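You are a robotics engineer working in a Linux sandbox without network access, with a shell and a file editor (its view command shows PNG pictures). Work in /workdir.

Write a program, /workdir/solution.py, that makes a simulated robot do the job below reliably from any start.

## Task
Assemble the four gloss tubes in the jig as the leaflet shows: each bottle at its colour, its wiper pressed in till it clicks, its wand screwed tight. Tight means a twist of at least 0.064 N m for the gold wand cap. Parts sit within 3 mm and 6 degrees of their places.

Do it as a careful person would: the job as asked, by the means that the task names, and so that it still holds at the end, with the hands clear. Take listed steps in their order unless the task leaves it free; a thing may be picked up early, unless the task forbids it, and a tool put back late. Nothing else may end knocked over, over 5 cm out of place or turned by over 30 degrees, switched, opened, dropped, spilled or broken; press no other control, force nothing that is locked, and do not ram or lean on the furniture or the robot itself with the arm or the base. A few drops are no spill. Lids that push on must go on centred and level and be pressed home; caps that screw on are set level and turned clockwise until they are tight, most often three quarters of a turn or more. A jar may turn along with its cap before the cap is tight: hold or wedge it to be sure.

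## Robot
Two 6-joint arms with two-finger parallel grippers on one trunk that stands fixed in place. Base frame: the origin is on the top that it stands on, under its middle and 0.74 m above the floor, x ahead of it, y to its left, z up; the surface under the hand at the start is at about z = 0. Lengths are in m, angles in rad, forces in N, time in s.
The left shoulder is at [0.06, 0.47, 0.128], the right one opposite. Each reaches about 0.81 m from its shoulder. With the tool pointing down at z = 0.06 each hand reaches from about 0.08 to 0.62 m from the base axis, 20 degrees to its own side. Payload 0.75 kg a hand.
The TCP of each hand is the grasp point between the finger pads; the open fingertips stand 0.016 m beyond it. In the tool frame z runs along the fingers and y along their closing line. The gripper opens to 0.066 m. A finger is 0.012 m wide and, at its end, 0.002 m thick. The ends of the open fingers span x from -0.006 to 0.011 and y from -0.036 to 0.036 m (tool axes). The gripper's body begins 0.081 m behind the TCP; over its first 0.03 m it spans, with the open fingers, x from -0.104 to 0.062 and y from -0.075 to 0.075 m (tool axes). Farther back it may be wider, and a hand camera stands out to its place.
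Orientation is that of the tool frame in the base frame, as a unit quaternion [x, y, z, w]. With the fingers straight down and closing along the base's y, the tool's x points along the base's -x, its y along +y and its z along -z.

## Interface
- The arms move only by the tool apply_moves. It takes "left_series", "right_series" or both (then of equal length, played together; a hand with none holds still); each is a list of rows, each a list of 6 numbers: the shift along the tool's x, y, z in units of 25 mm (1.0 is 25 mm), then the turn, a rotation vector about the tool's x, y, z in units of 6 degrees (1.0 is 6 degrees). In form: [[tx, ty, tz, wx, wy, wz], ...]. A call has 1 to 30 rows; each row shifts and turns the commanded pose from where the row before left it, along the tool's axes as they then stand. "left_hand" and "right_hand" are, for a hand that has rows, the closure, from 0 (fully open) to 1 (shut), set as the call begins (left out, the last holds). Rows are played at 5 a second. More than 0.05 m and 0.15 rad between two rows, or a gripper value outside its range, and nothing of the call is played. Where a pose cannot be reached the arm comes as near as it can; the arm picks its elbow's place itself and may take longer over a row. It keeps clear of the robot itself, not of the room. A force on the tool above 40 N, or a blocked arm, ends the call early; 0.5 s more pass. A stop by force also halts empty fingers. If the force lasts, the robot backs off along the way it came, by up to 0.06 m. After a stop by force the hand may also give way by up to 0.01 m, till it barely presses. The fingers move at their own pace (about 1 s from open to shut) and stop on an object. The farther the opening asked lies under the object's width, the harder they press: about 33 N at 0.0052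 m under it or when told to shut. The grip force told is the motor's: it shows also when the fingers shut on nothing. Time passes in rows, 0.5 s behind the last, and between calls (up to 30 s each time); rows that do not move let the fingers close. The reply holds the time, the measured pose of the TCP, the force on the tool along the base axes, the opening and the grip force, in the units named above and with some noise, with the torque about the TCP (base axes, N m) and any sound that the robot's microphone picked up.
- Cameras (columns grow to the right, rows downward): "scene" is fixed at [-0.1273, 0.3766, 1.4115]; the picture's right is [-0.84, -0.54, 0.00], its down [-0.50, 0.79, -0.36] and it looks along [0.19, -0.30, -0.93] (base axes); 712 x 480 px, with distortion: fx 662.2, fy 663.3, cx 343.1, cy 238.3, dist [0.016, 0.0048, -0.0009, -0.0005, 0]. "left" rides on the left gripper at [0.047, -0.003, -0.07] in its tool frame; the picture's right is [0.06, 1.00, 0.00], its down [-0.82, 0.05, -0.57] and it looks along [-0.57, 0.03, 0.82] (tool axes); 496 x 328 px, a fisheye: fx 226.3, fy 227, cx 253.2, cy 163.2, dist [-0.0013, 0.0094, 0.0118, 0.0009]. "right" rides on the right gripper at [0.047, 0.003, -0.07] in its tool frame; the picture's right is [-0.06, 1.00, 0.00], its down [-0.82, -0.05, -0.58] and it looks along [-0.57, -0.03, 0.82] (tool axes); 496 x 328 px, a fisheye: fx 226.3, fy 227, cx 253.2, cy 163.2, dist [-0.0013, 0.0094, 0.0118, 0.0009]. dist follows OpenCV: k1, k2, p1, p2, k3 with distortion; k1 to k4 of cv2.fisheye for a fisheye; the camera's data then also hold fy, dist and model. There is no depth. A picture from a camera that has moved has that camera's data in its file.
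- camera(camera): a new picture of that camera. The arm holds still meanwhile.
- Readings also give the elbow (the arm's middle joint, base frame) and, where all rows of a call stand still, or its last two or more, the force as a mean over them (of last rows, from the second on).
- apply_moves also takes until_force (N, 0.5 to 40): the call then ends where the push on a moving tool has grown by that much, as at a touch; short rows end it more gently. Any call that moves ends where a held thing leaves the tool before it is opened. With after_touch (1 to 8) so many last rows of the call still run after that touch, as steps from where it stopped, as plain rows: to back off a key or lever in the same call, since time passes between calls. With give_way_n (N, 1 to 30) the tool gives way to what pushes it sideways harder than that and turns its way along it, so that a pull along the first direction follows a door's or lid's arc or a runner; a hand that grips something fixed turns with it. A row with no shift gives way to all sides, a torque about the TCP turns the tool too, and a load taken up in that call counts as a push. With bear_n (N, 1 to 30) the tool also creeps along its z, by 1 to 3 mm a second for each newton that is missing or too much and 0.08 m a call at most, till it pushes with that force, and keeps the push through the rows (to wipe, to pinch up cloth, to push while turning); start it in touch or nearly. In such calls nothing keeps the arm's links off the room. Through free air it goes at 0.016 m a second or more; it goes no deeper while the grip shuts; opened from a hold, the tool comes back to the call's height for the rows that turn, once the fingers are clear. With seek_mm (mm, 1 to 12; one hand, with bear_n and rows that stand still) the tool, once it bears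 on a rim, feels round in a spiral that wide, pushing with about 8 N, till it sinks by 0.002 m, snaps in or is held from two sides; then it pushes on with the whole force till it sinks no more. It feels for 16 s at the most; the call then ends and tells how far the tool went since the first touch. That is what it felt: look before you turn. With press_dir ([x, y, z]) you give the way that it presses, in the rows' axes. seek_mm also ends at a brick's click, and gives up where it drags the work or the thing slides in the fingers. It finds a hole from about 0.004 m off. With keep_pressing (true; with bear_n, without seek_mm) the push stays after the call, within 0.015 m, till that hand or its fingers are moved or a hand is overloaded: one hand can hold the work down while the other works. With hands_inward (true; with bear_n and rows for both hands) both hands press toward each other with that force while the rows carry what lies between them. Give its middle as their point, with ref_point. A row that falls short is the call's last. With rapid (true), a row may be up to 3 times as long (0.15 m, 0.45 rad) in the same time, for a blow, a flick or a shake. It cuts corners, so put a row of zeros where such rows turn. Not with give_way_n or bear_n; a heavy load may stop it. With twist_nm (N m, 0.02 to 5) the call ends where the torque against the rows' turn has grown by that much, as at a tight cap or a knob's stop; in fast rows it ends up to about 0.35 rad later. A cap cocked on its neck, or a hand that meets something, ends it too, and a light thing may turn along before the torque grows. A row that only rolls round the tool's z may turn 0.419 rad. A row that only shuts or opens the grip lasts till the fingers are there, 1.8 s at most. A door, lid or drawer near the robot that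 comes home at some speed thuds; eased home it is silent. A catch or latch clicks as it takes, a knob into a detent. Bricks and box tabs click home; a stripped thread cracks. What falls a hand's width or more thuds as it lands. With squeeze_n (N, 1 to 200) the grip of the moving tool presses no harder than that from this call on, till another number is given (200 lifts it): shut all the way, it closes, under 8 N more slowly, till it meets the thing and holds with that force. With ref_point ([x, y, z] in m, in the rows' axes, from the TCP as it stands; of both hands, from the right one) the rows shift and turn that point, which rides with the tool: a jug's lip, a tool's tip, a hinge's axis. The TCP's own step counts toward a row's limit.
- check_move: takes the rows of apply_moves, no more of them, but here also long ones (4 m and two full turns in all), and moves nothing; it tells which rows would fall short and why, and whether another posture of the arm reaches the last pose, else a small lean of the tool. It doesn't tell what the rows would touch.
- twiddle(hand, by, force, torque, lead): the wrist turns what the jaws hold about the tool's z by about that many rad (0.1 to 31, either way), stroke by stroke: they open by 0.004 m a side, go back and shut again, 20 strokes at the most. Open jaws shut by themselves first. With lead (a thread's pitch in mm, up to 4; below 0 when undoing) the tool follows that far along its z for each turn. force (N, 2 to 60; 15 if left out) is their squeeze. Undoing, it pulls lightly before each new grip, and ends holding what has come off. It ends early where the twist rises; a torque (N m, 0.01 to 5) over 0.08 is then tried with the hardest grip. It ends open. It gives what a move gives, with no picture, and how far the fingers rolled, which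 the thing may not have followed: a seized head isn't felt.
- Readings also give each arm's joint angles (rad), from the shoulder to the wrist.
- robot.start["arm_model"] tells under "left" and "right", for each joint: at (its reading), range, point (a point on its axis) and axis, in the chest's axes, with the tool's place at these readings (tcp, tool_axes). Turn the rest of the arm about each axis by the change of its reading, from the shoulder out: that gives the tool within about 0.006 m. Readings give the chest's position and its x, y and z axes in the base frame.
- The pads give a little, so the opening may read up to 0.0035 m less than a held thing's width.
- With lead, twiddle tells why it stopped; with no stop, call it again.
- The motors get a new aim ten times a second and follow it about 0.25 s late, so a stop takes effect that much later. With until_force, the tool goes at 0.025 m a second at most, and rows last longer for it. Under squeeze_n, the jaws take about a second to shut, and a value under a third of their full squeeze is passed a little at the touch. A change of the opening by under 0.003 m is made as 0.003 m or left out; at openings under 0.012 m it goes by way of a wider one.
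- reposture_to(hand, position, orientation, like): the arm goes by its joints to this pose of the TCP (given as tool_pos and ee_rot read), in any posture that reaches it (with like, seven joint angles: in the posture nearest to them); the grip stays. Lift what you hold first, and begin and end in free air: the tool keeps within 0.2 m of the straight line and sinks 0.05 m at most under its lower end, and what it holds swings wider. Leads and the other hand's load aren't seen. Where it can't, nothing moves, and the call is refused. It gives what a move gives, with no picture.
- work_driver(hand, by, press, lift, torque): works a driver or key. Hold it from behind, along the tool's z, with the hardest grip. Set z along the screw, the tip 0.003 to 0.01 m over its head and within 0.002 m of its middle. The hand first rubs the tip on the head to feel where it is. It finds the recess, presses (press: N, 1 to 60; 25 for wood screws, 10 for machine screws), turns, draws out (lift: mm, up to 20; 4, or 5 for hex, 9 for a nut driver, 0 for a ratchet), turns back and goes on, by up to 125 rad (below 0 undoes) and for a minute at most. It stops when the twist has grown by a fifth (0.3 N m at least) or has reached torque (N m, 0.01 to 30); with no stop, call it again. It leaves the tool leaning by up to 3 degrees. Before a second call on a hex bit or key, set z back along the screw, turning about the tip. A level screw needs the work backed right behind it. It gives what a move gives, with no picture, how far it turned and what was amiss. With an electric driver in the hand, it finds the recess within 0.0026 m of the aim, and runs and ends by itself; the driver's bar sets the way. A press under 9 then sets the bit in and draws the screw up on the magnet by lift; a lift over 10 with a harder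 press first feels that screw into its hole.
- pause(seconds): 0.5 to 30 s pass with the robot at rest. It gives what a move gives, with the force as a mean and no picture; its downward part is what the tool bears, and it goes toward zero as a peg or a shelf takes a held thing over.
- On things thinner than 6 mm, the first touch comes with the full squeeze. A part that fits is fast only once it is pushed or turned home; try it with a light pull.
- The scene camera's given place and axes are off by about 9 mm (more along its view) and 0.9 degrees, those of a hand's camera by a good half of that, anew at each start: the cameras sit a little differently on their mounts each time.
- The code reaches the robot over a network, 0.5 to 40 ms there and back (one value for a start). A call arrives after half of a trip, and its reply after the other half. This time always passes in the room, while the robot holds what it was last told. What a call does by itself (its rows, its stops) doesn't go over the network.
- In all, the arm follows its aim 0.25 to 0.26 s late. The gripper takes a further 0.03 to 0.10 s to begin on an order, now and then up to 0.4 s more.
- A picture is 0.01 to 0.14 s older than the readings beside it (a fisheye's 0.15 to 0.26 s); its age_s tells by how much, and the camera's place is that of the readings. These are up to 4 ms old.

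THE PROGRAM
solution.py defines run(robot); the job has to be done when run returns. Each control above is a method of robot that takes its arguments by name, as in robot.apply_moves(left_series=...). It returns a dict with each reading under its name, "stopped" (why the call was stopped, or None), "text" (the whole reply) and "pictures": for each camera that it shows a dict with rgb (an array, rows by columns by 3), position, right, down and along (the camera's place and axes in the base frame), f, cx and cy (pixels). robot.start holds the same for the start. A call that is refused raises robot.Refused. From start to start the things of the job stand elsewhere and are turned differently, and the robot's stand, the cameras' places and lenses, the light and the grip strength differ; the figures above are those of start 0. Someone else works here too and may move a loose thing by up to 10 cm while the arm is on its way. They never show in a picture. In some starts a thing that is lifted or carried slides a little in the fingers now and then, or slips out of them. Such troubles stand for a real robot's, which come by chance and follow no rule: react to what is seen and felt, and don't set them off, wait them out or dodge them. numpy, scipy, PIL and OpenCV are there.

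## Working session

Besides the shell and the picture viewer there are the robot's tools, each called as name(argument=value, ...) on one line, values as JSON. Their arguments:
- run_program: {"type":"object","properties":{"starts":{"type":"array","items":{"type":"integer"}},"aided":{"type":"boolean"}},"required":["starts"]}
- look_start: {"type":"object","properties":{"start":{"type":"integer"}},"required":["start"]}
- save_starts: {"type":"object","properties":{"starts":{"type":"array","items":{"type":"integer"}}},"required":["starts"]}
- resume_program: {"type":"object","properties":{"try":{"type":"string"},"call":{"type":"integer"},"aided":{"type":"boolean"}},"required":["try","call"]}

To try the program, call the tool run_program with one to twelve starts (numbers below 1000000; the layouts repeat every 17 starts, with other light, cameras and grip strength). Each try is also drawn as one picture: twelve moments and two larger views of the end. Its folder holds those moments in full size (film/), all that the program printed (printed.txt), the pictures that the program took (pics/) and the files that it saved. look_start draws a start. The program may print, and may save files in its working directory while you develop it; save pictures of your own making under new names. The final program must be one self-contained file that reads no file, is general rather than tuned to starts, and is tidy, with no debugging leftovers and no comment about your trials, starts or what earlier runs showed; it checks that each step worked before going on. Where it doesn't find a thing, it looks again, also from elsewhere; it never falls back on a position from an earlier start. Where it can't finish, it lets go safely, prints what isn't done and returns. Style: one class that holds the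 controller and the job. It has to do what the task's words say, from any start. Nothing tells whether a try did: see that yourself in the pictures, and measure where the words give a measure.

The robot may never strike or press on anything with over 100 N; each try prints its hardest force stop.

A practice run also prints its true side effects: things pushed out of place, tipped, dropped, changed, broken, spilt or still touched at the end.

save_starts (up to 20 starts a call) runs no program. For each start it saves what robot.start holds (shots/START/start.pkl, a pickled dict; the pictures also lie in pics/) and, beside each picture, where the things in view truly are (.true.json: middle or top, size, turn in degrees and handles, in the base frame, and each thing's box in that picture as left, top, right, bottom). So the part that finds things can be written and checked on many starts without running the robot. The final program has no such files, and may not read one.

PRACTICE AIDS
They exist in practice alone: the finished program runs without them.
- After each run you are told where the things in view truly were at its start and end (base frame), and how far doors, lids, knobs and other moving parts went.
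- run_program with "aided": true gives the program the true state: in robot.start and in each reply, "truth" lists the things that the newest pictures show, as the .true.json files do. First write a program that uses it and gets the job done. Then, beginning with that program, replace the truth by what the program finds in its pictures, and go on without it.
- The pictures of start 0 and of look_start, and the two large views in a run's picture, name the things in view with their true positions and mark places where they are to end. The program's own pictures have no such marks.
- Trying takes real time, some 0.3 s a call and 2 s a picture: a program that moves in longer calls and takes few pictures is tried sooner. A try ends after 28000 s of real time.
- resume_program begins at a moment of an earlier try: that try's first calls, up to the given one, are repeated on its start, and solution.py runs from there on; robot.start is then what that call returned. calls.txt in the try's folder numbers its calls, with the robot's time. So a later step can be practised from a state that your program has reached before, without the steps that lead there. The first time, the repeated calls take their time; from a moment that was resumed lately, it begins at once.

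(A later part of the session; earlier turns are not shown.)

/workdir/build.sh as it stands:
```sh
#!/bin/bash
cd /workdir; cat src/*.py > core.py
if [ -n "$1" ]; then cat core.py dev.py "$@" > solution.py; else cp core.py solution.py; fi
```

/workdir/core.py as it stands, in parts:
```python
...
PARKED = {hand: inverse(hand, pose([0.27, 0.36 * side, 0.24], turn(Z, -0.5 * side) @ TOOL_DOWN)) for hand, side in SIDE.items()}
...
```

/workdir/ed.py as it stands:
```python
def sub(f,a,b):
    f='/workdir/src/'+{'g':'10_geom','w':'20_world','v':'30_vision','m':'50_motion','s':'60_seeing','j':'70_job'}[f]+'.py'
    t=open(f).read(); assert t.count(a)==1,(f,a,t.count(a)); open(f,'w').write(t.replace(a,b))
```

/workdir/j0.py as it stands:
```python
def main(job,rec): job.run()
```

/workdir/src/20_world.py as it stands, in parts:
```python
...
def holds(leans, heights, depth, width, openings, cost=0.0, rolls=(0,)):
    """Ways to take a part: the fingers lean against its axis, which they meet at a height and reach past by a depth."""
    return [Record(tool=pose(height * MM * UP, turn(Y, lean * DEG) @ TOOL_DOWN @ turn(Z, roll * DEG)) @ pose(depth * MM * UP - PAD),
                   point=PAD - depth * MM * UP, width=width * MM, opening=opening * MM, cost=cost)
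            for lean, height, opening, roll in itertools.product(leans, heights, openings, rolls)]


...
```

```bash
cd /workdir; cat dev.py; cat j1.py; cat lg.sh
```

```text
# ---- development harness (not part of the final program)
import pickle, time, traceback, copy, functools
class Recorder:
    def __init__(s,robot):
        s._r=robot; s.start=robot.start; s.Refused=robot.Refused; s.log=[('start',{},s.slim(robot.start),None)]; s.truth=robot.start.get('truth'); s.job=None
        s.snaps=[]; s.t=0; s.depth=0; s.fits=[]; s.t0=time.process_time()
    def slim(s,r):
        r=dict(r); r['pictures']={k:{a:b for a,b in p.items() if a!='rgb'} for k,p in (r.get('pictures') or {}).items()}; return r
    def __getattr__(s,name):
        def call(**kw):
            try: r=getattr(s._r,name)(**kw)
            except s.Refused as e: s.note('# REFUSED',name,str(e)[:200]); raise
            if r.get('truth'): s.truth=r['truth']
            s.log.append((name,kw,s.slim(r),None)); s.t=r.get('t',s.t)
            for p in (r.get('pictures') or {}).values(): p['call']=len(s.log)-1
            if name!='camera':
                extra=[l for l in r['text'].split('\n') if not l.startswith(('t:','left_','right_','chest','stops so')) and 'allow a turn' not in l]
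                if r.get('stopped') or extra: s.note('#',r['stopped'],extra)
            return r
        return call
    def note(s,*a):
        with open('dev.txt','a') as f: print('%4d %4.0f %4.0f'%(len(s.log)-1,s.t,time.process_time()-s.t0),'  '*s.depth,*a,file=f)
import numpy as np
def small_view(v): return Record(hand=v.hand,joints=v.joints,opening=v.opening,lens={a:b for a,b in v.lens.items() if a!='rgb'})
def state_of(job):
    def thing(t): return {k:v for k,v in vars(t).items() if k!='pieces'}
    return copy.deepcopy(dict(arms={h:{**vars(a),'held':thing(a.held) if a.held else None} for h,a in job.arms.items()},things=[thing(t) for t in job.things],
        stages=job.stages,fixtures=job.fixtures[-1].middle[0] if len(job.fixtures)==len(FIXTURES)+1 else None,clutter=job.clutter.astype('f2'),views=[small_view(v) for v in job.views],tries=job.tries,hints=job.hints,clicks=job.clicks,
        reading={k:v for k,v in job.reading.items() if k not in('pictures','truth','arm_model')}))
CENTRE={'wiper':.00625,'wand':-.0125,'jig':.017,'rack':.034,'board':.008,'leaflet':.133}
def versus(rec,kind,T):
    "estimate minus truth, mm"
    c=spot(T,[0,0,CENTRE.get(kind,.0365)]); key={'wand':'wand cap','wiper':'wiper','rack':'rack','jig':'jig','board':'board','leaflet':'leaflet'}.get(kind,kind+' gloss')
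    L=[t for t in rec.truth or [] if key in t['name']]
    if not L: return 'at %s'%(c*1e3)
    t=min(L,key=lambda t:norm(t['centre']-c)); s='err %s tilt %.0f/%.0f'%((c-t['centre'])*1e3,np.degrees(np.arccos(np.clip(T[2,2],-1,1))),t['tilt'])
    if kind in COLOURS or kind in FURNITURE: s+=' yaw %.1f'%((np.degrees(np.arctan2(T[1,0],T[0,0]))-t['yaw']+45)%90-45)
    return s
def instrument(job,rec):
    g=globals(); plain=g['fit']
    def fit_(*a,**k): r=plain(*a,**k); rec.fits.append(r); return r
    g['fit']=fit_
    def show(a):
        if isinstance(a,str): return a
        if isinstance(a,Record) and hasattr(a,'kind'): return '%s@%s'%(a.kind,None if a.pose is None else np.round(middle(a.kind,a.pose)*1e3))
        if isinstance(a,Record) and hasattr(a,'hold'):
            return '%s a%.0f h%.0f o%.0f lean%.0f side%.0f c%.1f'%(a.hand,np.degrees(np.arccos(-a.hold.tool[2,2])),spot(a.hold.tool,a.hold.point)[2]*1e3,a.hold.opening*1e3,np.degrees(np.arccos(-a.tool[2,2])),np.degrees(np.arcsin(a.tool[2,1])),a.cost)
        return ''
    def wrap(name,after=None,enter=False,snap=False):
        f=getattr(job,name,None)
        if f is None: return
        def w(*a,**k):
            if enter: rec.note(name,*filter(None,map(show,a)))
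            if snap:
                rec.snaps.append((len(rec.log)-1,name,state_of(job),[small_view(x) if hasattr(x,'lens') else ('thing',[t is x for t in job.things].index(True)) if any(t is x for t in job.things) else x if isinstance(x,(str,int,float,tuple,np.ndarray)) else None for x in a]))
            n=len(rec.fits); rec.depth+=enter
            try: r=f(*a,**k)
            except Setback as e:
                if enter or after: rec.note('!!',name,e,'shares',np.round([100*x.share for x in rec.fits[n:]][-9:]) if after else '')
                raise
            finally: rec.depth-=enter
            if after:
                F=rec.fits[n:]; b=max(F,key=lambda x:x.share) if F else None
                rec.note(name,after(r,*a),'sh %.2f/%d last %.2f/%d n%d'%(b.share,b.shown,F[-1].share,F[-1].shown,len(F)) if F else '')
            if not rec.depth or name in('take_stock',): del rec.fits[:]
            return r
        setattr(job,name,w)
    for n in ('advance',): wrap(n,enter=True,snap=True)
    for n in ('prepare','take','put_down','fetch','press','screw','recover','look_everywhere','lower','clear_out'): wrap(n,enter=True)
    H=lambda v:job.arms[v.hand].held
    wrap('calibrate',lambda r,*a:' '.join('%s off %s mount %s'%(h,x.offset*1e3,(x.mount[:3,3]-CAMERA_MOUNT[h][:3,3])*1e3) for h,x in job.arms.items())+' jig '+versus(rec,'jig',job.jig.pose))
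    wrap('take_stock',lambda r,*a:'missing %s hints %s'%([t.kind for t in job.things if not t.seen],[(k,c*1e3) for k,c in r]),snap=True)
    wrap('see_again',lambda r,v,t,*a:'%s %s %s'%(t.kind,r,versus(rec,t.kind,t.pose)),snap=True)
    def in_hand(r,v,*a):
        h=H(v); d=h.grip@h.hold.tool; return '%.2f '%r+'%s slid %s %s | %s w%.1f'%(h.kind,(spot(d,h.hold.point)-h.hold.point)*1e3,np.degrees(rotvec(d[:3,:3])),versus(rec,h.kind,v.tool@h.grip),v.opening*1e3)
    wrap('see_in_hand',in_hand,snap=True)
    wrap('see_tube',lambda r,v,c:'%s %s'%(c,versus(rec,c,r) if job.stages[c] else versus(rec,'jig',job.jig.pose)),snap=True)
    wrap('seated',lambda r,v,c,f,s:'%s %s %s'%(c,s,r),snap=True)
    wrap('see_wiper',lambda r,v,f:'sh %.2f %s'%(r.share,versus(rec,'wiper',r.pose)),snap=True)
    wrap('settle',lambda r,h,T,p=PAD,*a:'%s'%(job.miss(h,T,p)/MM_DEG))
    wrap('fingers',lambda r,h,o:'%.0f -> %.1f'%(o*1e3,job.opening(h)*1e3))
    wrap('roll',lambda r,h,a,*x:'%.2f %s q6 %.2f twist %.2f'%(a,r,job.joints(h)[5],job.twist(h)))
    glide=job.glide
    def glide_(h,T,*a,**k):
        r=glide(h,T,*a,**k)
        if k.get('learn') is False: rec.note('push',r,job.miss(h,T)[:3]*1e3,'F',np.array(job.reading[h+'_ft_force']))
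        return r
    job.glide=glide_
def run(robot):
    np.set_printoptions(precision=1,suppress=True,linewidth=250)
    rec=Recorder(robot); job=GlossTubeJob(rec); rec.job=job; instrument(job,rec)
    try: main(job,rec)
    except Exception: rec.note(traceback.format_exc()); raise
    finally:
        rec.snaps.append((len(rec.log)-1,'end',state_of(job),[])); rec.note('end')
        pickle.dump(rec.log,open('log.pkl','wb')); pickle.dump(rec.snaps,open('snaps.pkl','wb'))
def main(job,rec):
    "fault injection"
    rng=np.random.default_rng(int(abs(rec.start['left_tool_pos'][0]*1e4+rec.start['right_tool_pos'][1]*1e6))+SEED)
    plan={k:(int(rng.integers(4)),rng.uniform(0,1)) for k,p in ODDS.items() if rng.uniform()<p}; rec.note('FAULTS',plan)
    def due(key,stage): return key in plan and sum(s>=stage for s in job.stages.values())==plan[key][0]
    play,lower,travel,insert=job.play,job.lower,job.travel,job.insert; state=Record(travelling=False)
    def travel_(*a,**k):
        state.travelling=True
        try: return travel(*a,**k)
        finally: state.travelling=False
    def play_(hand,aims,**o):
        held=job.arms[hand].held
        if held and state.travelling:
            key='bottle' if held.kind in COLOURS else held.kind
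            if due(key,{'bottle':1,'wiper':2,'wand':4}[key]):
                k=int(plan.pop(key)[1]*max(len(aims)-5,0))
                if k: play(hand,aims[:k],**o)
                rec.note('DROP',held.kind,job.tool(hand)[:3,3]*1e3)
                play(hand,aims[k:k+3],**{hand+'_hand':1-(held.hold.width+.012)/FULL_OPENING}); job.fingers(hand,0); return False
        return play(hand,aims,**o)
    def lower_(hand,tool,way):
        if job.arms[hand].held.kind=='wiper' and due('shallow',2):
            u=plan.pop('shallow')[1]; rec.note('SHALLOW',u); T=pose(2.2*MM*turn(Z,u*6.28)[:,0])@tool
            job.go_over(hand,T,way.entry+4*MM); job.glide(hand,raised(T,9*MM),learn=False); return True
        return lower(hand,tool,way)
    def insert_(colour):
        if due('jig',1) and any(a.held for a in job.arms.values()):
            u=plan.pop('jig')[1]; rec.note('JIG MOVED',u); job.jig.pose=pose(.07*turn(Z,u*6.28)[:,0])@job.jig.pose@pose(R=turn(Z,.2))
        return insert(colour)
    job.play,job.lower,job.travel,job.insert=play_,lower_,travel_,insert_
    job.run()
SEED=1; ODDS=dict(bottle=.6,wiper=1,wand=.7,shallow=.8,jig=.3)
#!/bin/bash
# lg.sh run from to
awk -v a=$2 -v b=$3 '$1>=a && $1<=b' runs/$1/dev.txt | grep -v ' settle ' | awk '/ roll /{printf "%s(%s) ", $NF, $5; next}{print}' | sed -E 's/ +/ /g' | cut -c1-${4:-190}
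```

```bash
cd /workdir; cat y13.py; echo ------; cat y14.py; cat ed.py
```

```text
"plan the awkward cases offline"
from rp import *
import core,time
def dry(job):
    def take(part,g):
        print('   take',part.kind,middle(part.kind,part.pose)*1e3,g.hand,'a%.0f o%.0f w%.1f lean%.0f c%.1f'%(np.degrees(np.arccos(-g.hold.tool[2,2])),g.hold.opening*1e3,g.hold.width*1e3,np.degrees(np.arccos(-g.tool[2,2])),g.cost))
        job.things=[t for t in job.things if t is not part]; job.arms[g.hand].held=part; part.hold=g.hold; part.grip=inv(g.hold.tool); job.reading=dict(job.reading)
        T=forward(g.hand,g.top); job.reading[g.hand+'_tool_pos']=T[:3,3]; job.reading[g.hand+'_ee_rot']=Rotation.from_matrix(T[:3,:3]).as_quat()
    job.take=take
    for n in ('park','travel','see_in_hand','look','go_over','glide'): setattr(job,n,lambda *a,**k:None)
    def let_go(h,r): job.arms[h].held=None
    job.let_go=let_go
def case(name,call,colour,kind,T,stage=None):
    R=Run(name); job,_=R.at(min(x for x in R.calls('advance') if x>=call),'advance',views=True); dry(job)
    job.things=[t for t in job.things if t.kind!=kind]; part=new_thing(kind,T(job),True); job.things.append(part); job.tries=0
    if stage is not None: job.set_stage(colour,stage)
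    k,height=parts_of(colour,job.stages[colour]+1)[-1]; way=HANDLING[kind]; rises=np.linspace(way.way_in[-1]+7*MM,way.entry+45*MM,5); seat=raised(job.foot(colour),height)
    print(name,kind)
    for i in range(4):
        t0=time.time()
        try: job.fetch(kind,seat,rises)
        except Setback as e: print('   !!',e,part.pose[:3,2],middle(kind,part.pose)*1e3); part.seen=True; part.pose=pose(middle(kind,part.pose)*[1,1,0])@resting(kind)[2 if part.pose[2,2]<-.6 else 0 if part.pose[2,2]>.93 else 1][0] if 'where it was' in str(e) else part.pose
        print('   %.0fs'%(time.time()-t0),'now',middle(kind,part.pose)*1e3,part.pose[:3,2])
        if any(a.held for a in job.arms.values()): break
W=resting('wiper')
if __name__=='__main__':
    case('015_start4',652,'pink','wiper',lambda j:pose([.2237,.1056,0])@W[2][0])
    case('015_start11',363,'pink','wiper',lambda j:pose([.118,-.1058,0])@W[2][0])
    for k in (0,2,4): case('015_start15',780,'pink','wiper',lambda j:pose(spot(j.jig.pose,[.001,-.054,.034]))@W[1][k])
    for tilt,k in ((30,0),(48,3),(48,6),(95,8)): case('015_start4',603,'red','wiper',lambda j:j.foot('red')@wiper_in_neck(tilt)[k],BOTTLE_IN)
------
from y13 import *
import y13
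W=resting('wiper')
W[2]=W[2]
def res(kind): return W
case('015_start4',652,'pink','wiper',lambda j:pose([.2237,.1056,0])@W[2][0])
case('015_start11',363,'pink','wiper',lambda j:pose([.118,-.1058,0])@W[2][0])
B=resting('red')
for k in (0,9,18,27): case('015_start16',283,'red','red',lambda j:pose([.33,.1,0])@B[1][k])
def sub(f,a,b):
    f='/workdir/src/'+{'g':'10_geom','w':'20_world','v':'30_vision','m':'50_motion','s':'60_seeing','j':'70_job'}[f]+'.py'
    t=open(f).read(); assert t.count(a)==1,(f,a,t.count(a)); open(f,'w').write(t.replace(a,b))
```

```bash
cd /workdir; export OMP_NUM_THREADS=1; python - <<'E'
from ed import sub
sub('w','''        + holds((45, 60, 80), [51], 7, 24, (44, 34), 0.4),''','''        + holds((45, 60, 80), [51], 7, 24, (44, 34), 0.4) + holds((80, 115), [20], 7, 24, [36], 3),''')
sub('m','''stances = [*ways[0][::15], *(ways[1][::6] if kind == "wiper" else [])]''','''stances = [*ways[0][::15], *([] if kind == "wand" else ways[1][::len(ways[1]) // 3])]''')
sub('g','''[4.6, 7.1]



PARKED''','''[4.6, 7.1]


PARKED''')
E
./build.sh; timeout 550 python y14.py
```

```text
015_start4 wiper
   take wiper [223.7  105.6    6.85] left a140 o30 w12.0 lean40 c4.0
   !! the wiper is not where it was [-0.97  0.   -0.26] [160.58 240.     9.3 ]
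   39s now [160.58 240.     6.88] [0.98 0.   0.17]
   take wiper [160.58 240.     6.88] left a50 o32 w16.0 lean30 c2.8
   2s now [160.58 240.     6.88] [0.98 0.   0.17]
015_start11 wiper
   take wiper [ 118.   -105.8     6.85] left a160 o23 w12.0 lean20 c6.1
   !! the wiper is not where it was [-0.   -0.82 -0.57] [280.   -19.51  10.32]
   28s now [280.   -19.51   6.88] [0.98 0.   0.17]
   take wiper [280.   -19.51   6.88] left a62 o25 w16.0 lean18 c3.0
   3s now [280.   -19.51   6.88] [0.98 0.   0.17]
015_start16 red
   take red [330. 100.  12.] left a60 o44 w24.0 lean30 c5.7
   0s now [330. 100.  12.] [1. 0. 0.]
015_start16 red
   take red [330. 100.  12.] left a80 o34 w24.0 lean10 c13.2
   3s now [154.5 100.   12. ] [ 1. -0.  0.]
   take red [154.5 100.   12. ] left a60 o44 w24.0 lean30 c3.4
   0s now [154.5 100.   12. ] [ 1. -0.  0.]
015_start16 red
   take red [330. 100.  12.] left a80 o36 w24.0 lean10 c5.2
   1s now [134.5 180.   12. ] [ 1. -0.  0.]
   take red [134.5 180.   12. ] left a60 o34 w24.0 lean30 c2.9
   1s now [134.5 180.   12. ] [ 1. -0.  0.]
015_start16 red
   take red [330. 100.  12.] left a80 o36 w24.0 lean10 c18.3
   3s now [422.75 324.76  12.  ] [-0.5  -0.87  0.  ]
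   take red [422.75 324.76  12.  ] left a45 o44 w24.0 lean45 c2.5
   0s now [422.75 324.76  12.  ] [-0.5  -0.87  0.  ]
```

```bash
cd /workdir; ./build.sh j0.py; rm -rf src_016; cp -r src src_016; python -c "import ast;ast.parse(open('solution.py').read())"; df -h /workdir | tail -1; free -m
```

```text
/dev/vda        252G  3.5G   78G   5% /
               total        used        free      shared  buff/cache   available
Mem:            3984         374        3341          13         506        3610
Swap:              0           0           0
```

run_program(starts=[34,35,36,37,38,39,40,41,42,43], aided=true)

```text
start 34: the program ran to its end; ended at 1255 s after 981 calls; force stops 0; side effects: none; picture: runs/016_start34/film.png
truly, at the start (base frame, m): capping jig middle [0.318, 0.023, 0.017], turned -90.0 degrees; pink gloss bottle middle [0.382, 0.236, 0.043], turned -86.0 degrees; red gloss bottle middle [0.236, 0.378, 0.037], turned -124.0 degrees; orange gloss bottle middle [0.121, 0.184, 0.037], turned -49.0 degrees; purple gloss bottle middle [0.378, 0.3, 0.043], turned -86.0 degrees; neck wiper middle [0.232, -0.13, 0.006], turned -175.0 degrees; gold wand cap middle [0.453, 0.038, 0.011], turned -47.0 degrees; neck wiper middle [0.213, -0.211, 0.006], turned 19.0 degrees; gold wand cap middle [0.254, -0.407, 0.011], turned -107.0 degrees; neck wiper middle [0.13, -0.359, 0.006], turned 173.0 degrees; gold wand cap middle [0.438, -0.17, 0.011], turned -150.0 degrees; neck wiper middle [0.254, -0.297, 0.006], turned -138.0 degrees; gold wand cap middle [0.448, -0.388, 0.011], turned -139.0 degrees; wand rack middle [0.338, -0.248, 0.034], turned -90.0 degrees; black air hose middle [0.493, -0.345, 0.004]; gloss tube leaflet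 middle [0.584, 0.02, 0.133], turned -87.0 degrees
truly, at the end (base frame, m): capping jig middle [0.318, 0.023, 0.017], turned -90.0 degrees; pink gloss bottle middle [0.326, 0.11, 0.047], turned -91.0 degrees; red gloss bottle middle [0.326, 0.052, 0.047], turned -91.0 degrees; orange gloss bottle middle [0.326, -0.006, 0.047], turned -1.0 degrees; purple gloss bottle middle [0.326, -0.064, 0.047], turned 179.0 degrees; gold wand cap middle [0.326, -0.064, 0.061], turned 173.0 degrees; gold wand cap middle [0.326, -0.006, 0.061], turned 158.0 degrees; gold wand cap middle [0.326, 0.11, 0.061], turned 156.0 degrees; gold wand cap middle [0.326, 0.052, 0.061], turned 172.0 degrees; wand rack middle [0.338, -0.248, 0.034], turned -90.0 degrees; bottle board middle [0.348, 0.265, 0.008], turned -86.0 degrees; blue air hose middle [0.493, 0.39, 0.004]; black hose plug middle [0.471, -0.457, 0.007], turned 0.0 degrees; black air hose middle [0.493, -0.345, 0.004]; blue hose plug middle [0.471, 0.502, 0.007], turned 180.0 degrees; black hose plug middle [0.515, -0.457, 0.007], turned 0.0 degrees
Setback: the wiper is not where it was
Setback: the wiper doesn't go in
The purple tube is finished.
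The orange tube is finished.
The red tube is finished.
The pink tube is finished.

start 35: the program ran to its end; ended at 1475 s after 1176 calls; force stops 0; side effects: none; picture: runs/016_start35/film.png
truly, at the start (base frame, m): capping jig middle [0.268, 0.073, 0.017], turned -90.0 degrees; pink gloss bottle middle [0.319, 0.282, 0.043], turned -95.0 degrees; red gloss bottle middle [0.16, 0.344, 0.037], turned 138.0 degrees; orange gloss bottle middle [0.131, 0.113, 0.037], turned 90.0 degrees; purple gloss bottle middle [0.324, 0.346, 0.043], turned -95.0 degrees; neck wiper middle [0.187, -0.089, 0.006], turned -141.0 degrees; gold wand cap middle [0.374, -0.282, 0.011], turned -143.0 degrees; neck wiper middle [0.158, -0.194, 0.006], turned -57.0 degrees; gold wand cap middle [0.35, -0.035, 0.011], turned -14.0 degrees; neck wiper middle [0.199, -0.238, 0.006], turned -110.0 degrees; gold wand cap middle [0.407, -0.266, 0.011], turned 67.0 degrees; neck wiper middle [0.212, -0.334, 0.006], turned -154.0 degrees; gold wand cap middle [0.377, -0.154, 0.01], turned 129.0 degrees; wand rack middle [0.288, -0.198, 0.034], turned -90.0 degrees; gloss tube leaflet middle [0.518, 0.072, 0.133], turned -90.0 degrees; black air hose middle [0.443, -0.295, 0.004]
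truly, at the end (base frame, m): capping jig middle [0.268, 0.073, 0.017], turned -90.0 degrees; pink gloss bottle middle [0.276, 0.16, 0.047], turned -91.0 degrees; red gloss bottle middle [0.276, 0.102, 0.047], turned 179.0 degrees; orange gloss bottle middle [0.276, 0.044, 0.047], turned 89.0 degrees; purple gloss bottle middle [0.276, -0.014, 0.047], turned 179.0 degrees; gold wand cap middle [0.276, -0.014, 0.061], turned -68.0 degrees; gold wand cap middle [0.276, 0.044, 0.061], turned 163.0 degrees; gold wand cap middle [0.276, 0.16, 0.061], turned 22.0 degrees; gold wand cap middle [0.276, 0.102, 0.061], turned -151.0 degrees; bottle board middle [0.289, 0.317, 0.008], turned -95.0 degrees; wand rack middle [0.288, -0.198, 0.034], turned -90.0 degrees; black hose plug middle [0.421, -0.407, 0.007], turned 0.0 degrees; blue air hose middle [0.443, 0.44, 0.004]; black air hose middle [0.443, -0.295, 0.004]; black hose plug middle [0.465, -0.407, 0.007], turned 0.0 degrees; blue hose plug middle [0.421, 0.552, 0.007], turned 180.0 degrees
Setback: the orange tube's wiper has caught in the neck
Setback: the orange tube's wiper has caught in the neck
Setback: the orange tube's wiper has caught in the neck
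Setback: the wiper is not where it was
The purple tube is finished.
The orange tube is finished.
The red tube is finished.
The pink tube is finished.

start 36: the program ran to its end; ended at 1118 s after 886 calls; force stops 0; side effects: none; picture: runs/016_start36/film.png
truly, at the start (base frame, m): capping jig middle [0.268, 0.073, 0.017], turned -90.0 degrees; pink gloss bottle middle [0.393, 0.17, 0.037], turned -35.0 degrees; red gloss bottle middle [0.257, 0.358, 0.043], turned -95.0 degrees; orange gloss bottle middle [0.251, 0.295, 0.043], turned -95.0 degrees; purple gloss bottle middle [0.321, 0.353, 0.043], turned -95.0 degrees; neck wiper middle [0.083, -0.139, 0.006], turned -16.0 degrees; gold wand cap middle [0.307, -0.344, 0.011], turned 157.0 degrees; neck wiper middle [0.146, -0.232, 0.006], turned -161.0 degrees; gold wand cap middle [0.37, -0.164, 0.01], turned -78.0 degrees; neck wiper middle [0.115, -0.279, 0.006], turned 179.0 degrees; gold wand cap middle [0.223, -0.359, 0.01], turned -174.0 degrees; neck wiper middle [0.187, -0.205, 0.006], turned -102.0 degrees; gold wand cap middle [0.124, -0.081, 0.01], turned 71.0 degrees; gloss tube leaflet middle [0.557, 0.053, 0.133], turned -95.0 degrees; wand rack middle [0.288, -0.198, 0.034], turned -90.0 degrees; bottle board middle [0.286, 0.324, 0.008], turned -95.0 degrees
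truly, at the end (base frame, m): capping jig middle [0.268, 0.073, 0.017], turned -90.0 degrees; pink gloss bottle middle [0.276, 0.16, 0.047], turned -90.0 degrees; red gloss bottle middle [0.276, 0.102, 0.047], turned -91.0 degrees; orange gloss bottle middle [0.276, 0.044, 0.047], turned -90.0 degrees; purple gloss bottle middle [0.276, -0.014, 0.047], turned 179.0 degrees; gold wand cap middle [0.276, 0.102, 0.061], turned -142.0 degrees; gold wand cap middle [0.276, 0.16, 0.061], turned -172.0 degrees; gold wand cap middle [0.276, 0.044, 0.061], turned -150.0 degrees; gold wand cap middle [0.276, -0.014, 0.061], turned -152.0 degrees; bottle board middle [0.284, 0.325, 0.008], turned -96.0 degrees; wand rack middle [0.288, -0.198, 0.034], turned -90.0 degrees; black hose plug middle [0.421, -0.407, 0.007], turned 0.0 degrees; blue air hose middle [0.443, 0.441, 0.004]; black air hose middle [0.443, -0.295, 0.004]; blue hose plug middle [0.421, 0.552, 0.007], turned 180.0 degrees; blue air hose middle [0.528, 0.441, 0.004]
The purple tube is finished.
The orange tube is finished.
The red tube is finished.
The pink tube is finished.

start 37: the program ran to its end; ended at 1590 s after 1240 calls; force stops 0; side effects: none; picture: runs/016_start37/film.png
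truly, at the start (base frame, m): capping jig middle [0.268, 0.073, 0.017], turned -90.0 degrees; pink gloss bottle middle [0.383, 0.367, 0.037], turned -17.0 degrees; red gloss bottle middle [0.248, 0.468, 0.037], turned -122.0 degrees; orange gloss bottle middle [0.256, 0.291, 0.043], turned -85.0 degrees; purple gloss bottle middle [0.314, 0.36, 0.043], turned -85.0 degrees; neck wiper middle [0.164, -0.044, 0.006], turned -7.0 degrees; gold wand cap middle [0.404, 0.089, 0.012], turned 136.0 degrees; neck wiper middle [0.146, -0.172, 0.006], turned 100.0 degrees; gold wand cap middle [0.363, -0.292, 0.012], turned 128.0 degrees; neck wiper middle [0.152, -0.281, 0.006], turned -119.0 degrees; gold wand cap middle [0.366, -0.36, 0.011], turned 35.0 degrees; neck wiper middle [0.253, -0.276, 0.014], turned -90.0 degrees; gold wand cap middle [0.349, -0.131, 0.056], turned -136.0 degrees; wand rack middle [0.288, -0.198, 0.034], turned -90.0 degrees; black air hose middle [0.443, -0.295, 0.004]; gloss tube leaflet middle [0.534, 0.049, 0.133], turned -102.0 degrees
truly, at the end (base frame, m): capping jig middle [0.268, 0.073, 0.017], turned -90.0 degrees; pink gloss bottle middle [0.276, 0.16, 0.047], turned -90.0 degrees; red gloss bottle middle [0.276, 0.102, 0.047], turned 180.0 degrees; orange gloss bottle middle [0.276, 0.044, 0.047], turned -91.0 degrees; purple gloss bottle middle [0.276, -0.014, 0.047], turned 179.0 degrees; gold wand cap middle [0.276, 0.044, 0.061], turned 45.0 degrees; gold wand cap middle [0.276, 0.102, 0.061], turned 120.0 degrees; neck wiper middle [0.276, 0.16, 0.078], turned -32.0 degrees; gold wand cap middle [0.276, -0.014, 0.061], turned 98.0 degrees; gold wand cap middle [0.349, -0.131, 0.056], turned -136.0 degrees; bottle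 board middle [0.285, 0.326, 0.008], turned -85.0 degrees; wand rack middle [0.287, -0.198, 0.034], turned -90.0 degrees; black hose plug middle [0.421, -0.407, 0.007], turned 0.0 degrees; black air hose middle [0.443, -0.295, 0.004]; blue air hose middle [0.443, 0.44, 0.004]; black hose plug middle [0.465, -0.407, 0.007], turned 0.0 degrees
Setback: no wand is in sight
Setback: no wand is in sight
Setback: no wand is in sight
Setback: no wand is in sight
Setback: no wand is in sight
Setback: the wand is not where it was
Setback: the wand is not where it was
The purple tube is finished.
The orange tube is finished.
The red tube is finished.
The pink tube is not finished: it has no wand.

start 38: the program ran to its end; ended at 1241 s after 972 calls; force stops 0; side effects: none; picture: runs/016_start38/film.png
truly, at the start (base frame, m): capping jig middle [0.268, 0.073, 0.017], turned -90.0 degrees; pink gloss bottle middle [0.354, 0.208, 0.037], turned 33.0 degrees; red gloss bottle middle [0.18, 0.392, 0.037], turned 62.0 degrees; orange gloss bottle middle [0.123, 0.296, 0.037], turned -2.0 degrees; purple gloss bottle middle [0.326, 0.357, 0.043], turned -88.0 degrees; neck wiper middle [0.16, -0.066, 0.006], turned 81.0 degrees; gold wand cap middle [0.283, -0.095, 0.011], turned 157.0 degrees; neck wiper middle [0.237, -0.2, 0.014], turned -176.0 degrees; gold wand cap middle [0.307, -0.365, 0.01], turned 144.0 degrees; neck wiper middle [0.152, -0.314, 0.006], turned 133.0 degrees; gold wand cap middle [0.371, -0.161, 0.011], turned -13.0 degrees; neck wiper middle [0.154, -0.234, 0.006], turned -95.0 degrees; gold wand cap middle [0.38, -0.336, 0.011], turned -95.0 degrees; wand rack middle [0.288, -0.198, 0.034], turned -90.0 degrees; gloss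 tube leaflet middle [0.539, 0.033, 0.133], turned -92.0 degrees; black air hose middle [0.443, -0.295, 0.004]
truly, at the end (base frame, m): capping jig middle [0.268, 0.073, 0.017], turned -90.0 degrees; pink gloss bottle middle [0.276, 0.16, 0.047], turned -1.0 degrees; red gloss bottle middle [0.276, 0.102, 0.047], turned 89.0 degrees; orange gloss bottle middle [0.276, 0.044, 0.047], turned -1.0 degrees; purple gloss bottle middle [0.276, -0.014, 0.047], turned 179.0 degrees; gold wand cap middle [0.276, 0.16, 0.061], turned 141.0 degrees; gold wand cap middle [0.276, -0.014, 0.061], turned -151.0 degrees; gold wand cap middle [0.276, 0.102, 0.061], turned -141.0 degrees; gold wand cap middle [0.276, 0.044, 0.061], turned 141.0 degrees; bottle board middle [0.294, 0.324, 0.008], turned -88.0 degrees; wand rack middle [0.288, -0.197, 0.034], turned -90.0 degrees; black hose plug middle [0.421, -0.407, 0.007], turned 0.0 degrees; blue air hose middle [0.443, 0.441, 0.004]; black air hose middle [0.443, -0.295, 0.004]; black hose plug middle [0.465, -0.407, 0.007], turned 0.0 degrees; blue hose plug middle [0.421, 0.552, 0.007], turned 180.0 degrees
The purple tube is finished.
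The orange tube is finished.
The red tube is finished.
The pink tube is finished.

start 39: the program ran to its end; ended at 1171 s after 926 calls; force stops 0; side effects: none; picture: runs/016_start39/film.png
truly, at the start (base frame, m): capping jig middle [0.218, 0.023, 0.017], turned -90.0 degrees; pink gloss bottle middle [0.331, 0.189, 0.037], turned -1.0 degrees; red gloss bottle middle [0.192, 0.301, 0.043], turned -83.0 degrees; orange gloss bottle middle [0.199, 0.237, 0.043], turned -83.0 degrees; purple gloss bottle middle [0.255, 0.309, 0.043], turned -83.0 degrees; neck wiper middle [0.133, -0.107, 0.006], turned 71.0 degrees; gold wand cap middle [0.372, -0.242, 0.011], turned 112.0 degrees; neck wiper middle [0.105, -0.231, 0.006], turned -34.0 degrees; gold wand cap middle [0.294, 0.096, 0.011], turned -30.0 degrees; neck wiper middle [0.108, -0.276, 0.006], turned -105.0 degrees; gold wand cap middle [0.099, -0.198, 0.011], turned 46.0 degrees; neck wiper middle [0.165, -0.301, 0.014], turned -167.0 degrees; gold wand cap middle [0.368, -0.093, 0.011], turned 30.0 degrees; black air hose middle [0.393, -0.345, 0.004]; black air hose middle [0.478, -0.345, 0.004]; gloss tube leaflet middle [0.482, 0.017, 0.133], turned -85.0 degrees
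truly, at the end (base frame, m): capping jig middle [0.218, 0.023, 0.017], turned -90.0 degrees; pink gloss bottle middle [0.226, 0.11, 0.047], turned -1.0 degrees; red gloss bottle middle [0.226, 0.052, 0.047], turned -91.0 degrees; orange gloss bottle middle [0.226, -0.006, 0.047], turned -90.0 degrees; purple gloss bottle middle [0.226, -0.064, 0.047], turned -180.0 degrees; gold wand cap middle [0.226, 0.11, 0.061], turned -81.0 degrees; gold wand cap middle [0.226, 0.052, 0.061], turned 37.0 degrees; gold wand cap middle [0.226, -0.006, 0.061], turned 158.0 degrees; gold wand cap middle [0.226, -0.064, 0.061], turned 68.0 degrees; wand rack middle [0.214, -0.248, 0.034], turned -91.0 degrees; bottle board middle [0.226, 0.274, 0.008], turned -83.0 degrees; blue air hose middle [0.393, 0.39, 0.004]; black air hose middle [0.393, -0.345, 0.004]; black hose plug middle [0.371, -0.457, 0.007], turned 0.0 degrees; blue hose plug middle [0.371, 0.502, 0.007], turned 180.0 degrees; black hose plug middle [0.415, -0.457, 0.007], turned 0.0 degrees
Setback: the fingers met something beside the wand
The purple tube is finished.
The orange tube is finished.
The red tube is finished.
The pink tube is finished.

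start 40: the program ran to its end; ended at 1132 s after 901 calls; force stops 0; side effects: none; picture: runs/016_start40/film.png
truly, at the start (base frame, m): capping jig middle [0.268, 0.073, 0.017], turned -90.0 degrees; pink gloss bottle middle [0.349, 0.194, 0.037], turned -95.0 degrees; red gloss bottle middle [0.256, 0.344, 0.043], turned -90.0 degrees; orange gloss bottle middle [0.122, 0.272, 0.037], turned 74.0 degrees; purple gloss bottle middle [0.32, 0.344, 0.043], turned -90.0 degrees; neck wiper middle [0.199, -0.134, 0.006], turned 152.0 degrees; gold wand cap middle [0.357, -0.347, 0.01], turned -25.0 degrees; neck wiper middle [0.253, -0.172, 0.014], turned -90.0 degrees; gold wand cap middle [0.268, -0.069, 0.01], turned 171.0 degrees; neck wiper middle [0.234, -0.253, 0.014], turned -32.0 degrees; gold wand cap middle [0.355, 0.11, 0.011], turned -30.0 degrees; neck wiper middle [0.25, -0.289, 0.014], turned 85.0 degrees; gold wand cap middle [0.284, -0.123, 0.019], turned 37.0 degrees; gloss tube leaflet middle [0.524, 0.062, 0.133], turned -99.0 degrees; wand rack middle [0.288, -0.198, 0.034], turned -90.0 degrees; black air hose middle [0.443, -0.295, 0.004]
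truly, at the end (base frame, m): capping jig middle [0.268, 0.073, 0.017], turned -90.0 degrees; pink gloss bottle middle [0.276, 0.16, 0.047], turned -91.0 degrees; red gloss bottle middle [0.276, 0.102, 0.047], turned -91.0 degrees; orange gloss bottle middle [0.276, 0.044, 0.047], turned 89.0 degrees; purple gloss bottle middle [0.276, -0.014, 0.047], turned 179.0 degrees; gold wand cap middle [0.276, 0.102, 0.061], turned -151.0 degrees; gold wand cap middle [0.276, 0.16, 0.061], turned -173.0 degrees; gold wand cap middle [0.276, 0.044, 0.061], turned -144.0 degrees; gold wand cap middle [0.276, -0.014, 0.061], turned -130.0 degrees; bottle board middle [0.286, 0.312, 0.008], turned -90.0 degrees; wand rack middle [0.287, -0.199, 0.034], turned -90.0 degrees; black hose plug middle [0.421, -0.407, 0.007], turned 0.0 degrees; blue air hose middle [0.443, 0.441, 0.004]; black air hose middle [0.443, -0.295, 0.004]; black hose plug middle [0.465, -0.407, 0.007], turned 0.0 degrees; blue hose plug middle [0.421, 0.552, 0.007], turned 180.0 degrees
The purple tube is finished.
The orange tube is finished.
The red tube is finished.
The pink tube is finished.

start 41: the program ran to its end; ended at 1146 s after 933 calls; force stops 1, the hardest at 43 N; side effects: none; picture: runs/016_start41/film.png
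truly, at the start (base frame, m): capping jig middle [0.318, 0.023, 0.017], turned -90.0 degrees; pink gloss bottle middle [0.395, 0.222, 0.043], turned -73.0 degrees; red gloss bottle middle [0.156, 0.335, 0.037], turned 28.0 degrees; orange gloss bottle middle [0.186, 0.165, 0.037], turned -43.0 degrees; purple gloss bottle middle [0.377, 0.283, 0.043], turned -73.0 degrees; neck wiper middle [0.14, -0.13, 0.006], turned -100.0 degrees; gold wand cap middle [0.421, -0.313, 0.011], turned 146.0 degrees; neck wiper middle [0.281, -0.204, 0.014], turned -171.0 degrees; gold wand cap middle [0.33, -0.386, 0.011], turned -66.0 degrees; neck wiper middle [0.165, -0.381, 0.006], turned -64.0 degrees; gold wand cap middle [0.415, -0.349, 0.011], turned 138.0 degrees; neck wiper middle [0.215, -0.284, 0.006], turned 53.0 degrees; gold wand cap middle [0.378, -0.04, 0.011], turned 144.0 degrees; wand rack middle [0.338, -0.248, 0.034], turned -90.0 degrees; gloss tube leaflet middle [0.573, 0.047, 0.133], turned -89.0 degrees; bottle board middle [0.355, 0.243, 0.008], turned -73.0 degrees
truly, at the end (base frame, m): capping jig middle [0.318, 0.023, 0.017], turned -90.0 degrees; pink gloss bottle middle [0.326, 0.11, 0.047], turned -90.0 degrees; red gloss bottle middle [0.326, 0.052, 0.047], turned -91.0 degrees; orange gloss bottle middle [0.326, -0.006, 0.047], turned -1.0 degrees; purple gloss bottle middle [0.326, -0.064, 0.047], turned -91.0 degrees; gold wand cap middle [0.326, -0.006, 0.061], turned 165.0 degrees; gold wand cap middle [0.326, 0.11, 0.061], turned -158.0 degrees; gold wand cap middle [0.326, 0.052, 0.061], turned 52.0 degrees; gold wand cap middle [0.326, -0.064, 0.061], turned 142.0 degrees; wand rack middle [0.338, -0.248, 0.034], turned -90.0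 degrees; bottle board middle [0.354, 0.243, 0.008], turned -73.0 degrees; black hose plug middle [0.471, -0.457, 0.007], turned 0.0 degrees; blue air hose middle [0.493, 0.391, 0.004]; black air hose middle [0.493, -0.345, 0.004]; blue hose plug middle [0.471, 0.502, 0.007], turned 180.0 degrees; black hose plug middle [0.515, -0.457, 0.007], turned 0.0 degrees
Setback: the jig is not where it was
The purple tube is finished.
The orange tube is finished.
The red tube is finished.
The pink tube is finished.

start 42: the program ran to its end; ended at 1321 s after 998 calls; force stops 0; side effects: none; picture: runs/016_start42/film.png
truly, at the start (base frame, m): capping jig middle [0.268, 0.073, 0.017], turned -90.0 degrees; pink gloss bottle middle [0.372, 0.205, 0.037], turned -28.0 degrees; red gloss bottle middle [0.243, 0.341, 0.043], turned -79.0 degrees; orange gloss bottle middle [0.255, 0.279, 0.043], turned -79.0 degrees; purple gloss bottle middle [0.306, 0.354, 0.043], turned -79.0 degrees; neck wiper middle [0.153, -0.05, 0.006], turned -153.0 degrees; gold wand cap middle [0.405, -0.131, 0.011], turned -120.0 degrees; neck wiper middle [0.123, -0.318, 0.006], turned 58.0 degrees; gold wand cap middle [0.319, -0.313, 0.011], turned 89.0 degrees; neck wiper middle [0.154, -0.242, 0.006], turned -12.0 degrees; gold wand cap middle [0.379, 0.114, 0.01], turned 17.0 degrees; neck wiper middle [0.215, -0.276, 0.006], turned 87.0 degrees; gold wand cap middle [0.418, -0.054, 0.01], turned -82.0 degrees; wand rack middle [0.288, -0.198, 0.034], turned -90.0 degrees; gloss tube leaflet middle [0.538, 0.086, 0.133], turned -85.0 degrees; bottle board middle [0.281, 0.316, 0.008], turned -79.0 degrees
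truly, at the end (base frame, m): capping jig middle [0.268, 0.073, 0.017], turned -90.0 degrees; pink gloss bottle middle [0.276, 0.16, 0.047], turned -1.0 degrees; red gloss bottle middle [0.276, 0.102, 0.047], turned -91.0 degrees; orange gloss bottle middle [0.276, 0.044, 0.047], turned -91.0 degrees; purple gloss bottle middle [0.276, -0.014, 0.047], turned 179.0 degrees; gold wand cap middle [0.276, 0.044, 0.061], turned -52.0 degrees; gold wand cap middle [0.276, 0.102, 0.061], turned -146.0 degrees; gold wand cap middle [0.276, 0.16, 0.061], turned 75.0 degrees; gold wand cap middle [0.276, -0.014, 0.061], turned 60.0 degrees; bottle board middle [0.28, 0.317, 0.008], turned -79.0 degrees; wand rack middle [0.288, -0.195, 0.034], turned -91.0 degrees; black hose plug middle [0.421, -0.407, 0.007], turned 0.0 degrees; blue air hose middle [0.443, 0.44, 0.004]; black air hose middle [0.443, -0.295, 0.004]; black hose plug middle [0.465, -0.407, 0.007], turned 0.0 degrees; blue hose plug middle [0.421, 0.552, 0.007], turned 180.0 degrees
Setback: the wiper is not where it was
Setback: the wiper is not where it was
Setback: the fingers met something beside the wand
Setback: the fingers met something beside the wand
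The purple tube is finished.
The orange tube is finished.
The red tube is finished.
The pink tube is finished.

start 43: the program ran to its end; ended at 1246 s after 932 calls; force stops 0; side effects: none; picture: runs/016_start43/film.png
truly, at the start (base frame, m): capping jig middle [0.168, 0.073, 0.017], turned -90.0 degrees; pink gloss bottle middle [0.22, 0.28, 0.043], turned -90.0 degrees; red gloss bottle middle [-0.038, 0.302, 0.037], turned 1.0 degrees; orange gloss bottle middle [0.053, 0.178, 0.037], turned -14.0 degrees; purple gloss bottle middle [0.22, 0.344, 0.043], turned -90.0 degrees; neck wiper middle [0.182, -0.149, 0.014], turned 81.0 degrees; gold wand cap middle [0.163, -0.257, 0.019], turned 144.0 degrees; neck wiper middle [0.087, -0.291, 0.006], turned 141.0 degrees; gold wand cap middle [0.284, -0.312, 0.011], turned -129.0 degrees; neck wiper middle [0.119, -0.333, 0.006], turned -160.0 degrees; gold wand cap middle [0.294, -0.1, 0.011], turned -28.0 degrees; neck wiper middle [0.019, -0.282, 0.006], turned -144.0 degrees; gold wand cap middle [0.317, -0.194, 0.011], turned 74.0 degrees; blue air hose middle [0.428, 0.44, 0.004]; blue air hose middle [0.343, 0.44, 0.004]; blue hose plug middle [0.406, 0.552, 0.007], turned 180.0 degrees
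truly, at the end (base frame, m): capping jig middle [0.168, 0.073, 0.017], turned -90.0 degrees; pink gloss bottle middle [0.176, 0.16, 0.047], turned -90.0 degrees; red gloss bottle middle [0.176, 0.102, 0.047], turned -1.0 degrees; orange gloss bottle middle [0.176, 0.044, 0.047], turned -1.0 degrees; purple gloss bottle middle [0.176, -0.014, 0.047], turned -91.0 degrees; gold wand cap middle [0.176, 0.16, 0.061], turned -177.0 degrees; gold wand cap middle [0.176, 0.102, 0.061], turned 38.0 degrees; gold wand cap middle [0.176, -0.014, 0.061], turned 68.0 degrees; gold wand cap middle [0.176, 0.044, 0.061], turned 52.0 degrees; black hose plug middle [0.321, -0.407, 0.007], turned 0.0 degrees; bottle board middle [0.188, 0.312, 0.008], turned -90.0 degrees; black air hose middle [0.343, -0.295, 0.004]; black hose plug middle [0.365, -0.407, 0.007], turned 0.0 degrees; blue air hose middle [0.343, 0.44, 0.004]; wand rack middle [0.176, -0.2, 0.034], turned -88.0 degrees; black hose plug middle [0.406, -0.407, 0.007], turned 0.0 degrees
The purple tube is finished.
The orange tube is finished.
The red tube is finished.
The pink tube is finished.
```

```bash
cd /workdir; ls runs/016_start37 runs/016_start37/film; ls runs/016_start37/pics | head -50; for s in 34 35 36 37 38 39 40 41 42 43; do echo == $s; grep -E "!! advance|force" runs/016_start$s/dev.txt | cut -c1-200; done
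```

```text
runs/016_start37:
calls.txt
dev.txt
film
film.png
log.pkl
pics
printed.txt
snaps.pkl
solution.py

runs/016_start37/film:
00_0s.png
01_40s.png
02_103s.png
03_186s.png
04_259s.png
05_368s.png
06_569s.png
07_788s.png
08_969s.png
09_1134s.png
10_1400s.png
11_1590s.png
000_left.json
000_left.png
000_right.json
000_right.png
000_scene.json
000_scene.png
006_left.json
006_left.png
009_left.json
009_left.png
013_left.json
013_left.png
016_left.json
016_left.png
020_left.json
020_left.png
023_left.json
023_left.png
027_left.json
027_left.png
030_left.json
030_left.png
035_right.json
035_right.png
039_right.json
039_right.png
042_right.json
042_right.png
046_right.json
046_right.png
049_right.json
049_right.png
053_right.json
053_right.png
056_right.json
056_right.png
060_right.json
060_right.png
064_right.json
064_right.png
067_right.json
067_right.png
071_right.json
071_right.png
075_right.json
075_right.png
078_right.json
078_right.png
082_right.json
082_right.png
== 34
 283  380  122    !! advance the wiper is not where it was shares 
 391  518  157    !! advance the wiper doesn't go in shares 
== 35
 331  406  132    !! advance the orange tube's wiper has caught in the neck shares 
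 367  456  145    !! advance the orange tube's wiper has caught in the neck shares 
 399  498  158    !! advance the orange tube's wiper has caught in the neck shares 
 408  512  164    !! advance the wiper is not where it was shares 
== 36
== 37
 615  836  211    !! advance no wand is in sight shares 
 692  935  229    !! advance no wand is in sight shares 
 769 1035  246    !! advance no wand is in sight shares 
 846 1130  265    !! advance no wand is in sight shares 
 923 1234  284    !! advance no wand is in sight shares 
 976 1309  301    !! advance the wand is not where it was shares 
 994 1336  309    !! advance the wand is not where it was shares 
== 38
== 39
 549  749  225    !! advance the fingers met something beside the wand shares 
== 40
== 41
 443  571  163    !! advance the jig is not where it was shares 
 565  756  199        # stopped in row 1 (right hand): the force on the tool passed its limit at 43 N (the readings are from after the stop); the commanded pose is now the measured one ['stopped in ro
== 42
 226  304  100    !! advance the wiper is not where it was shares 
 315  426  131    !! advance the wiper is not where it was shares 
 554  736  204    !! advance the fingers met something beside the wand shares 
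 570  766  216    !! advance the fingers met something beside the wand shares 
== 43
```

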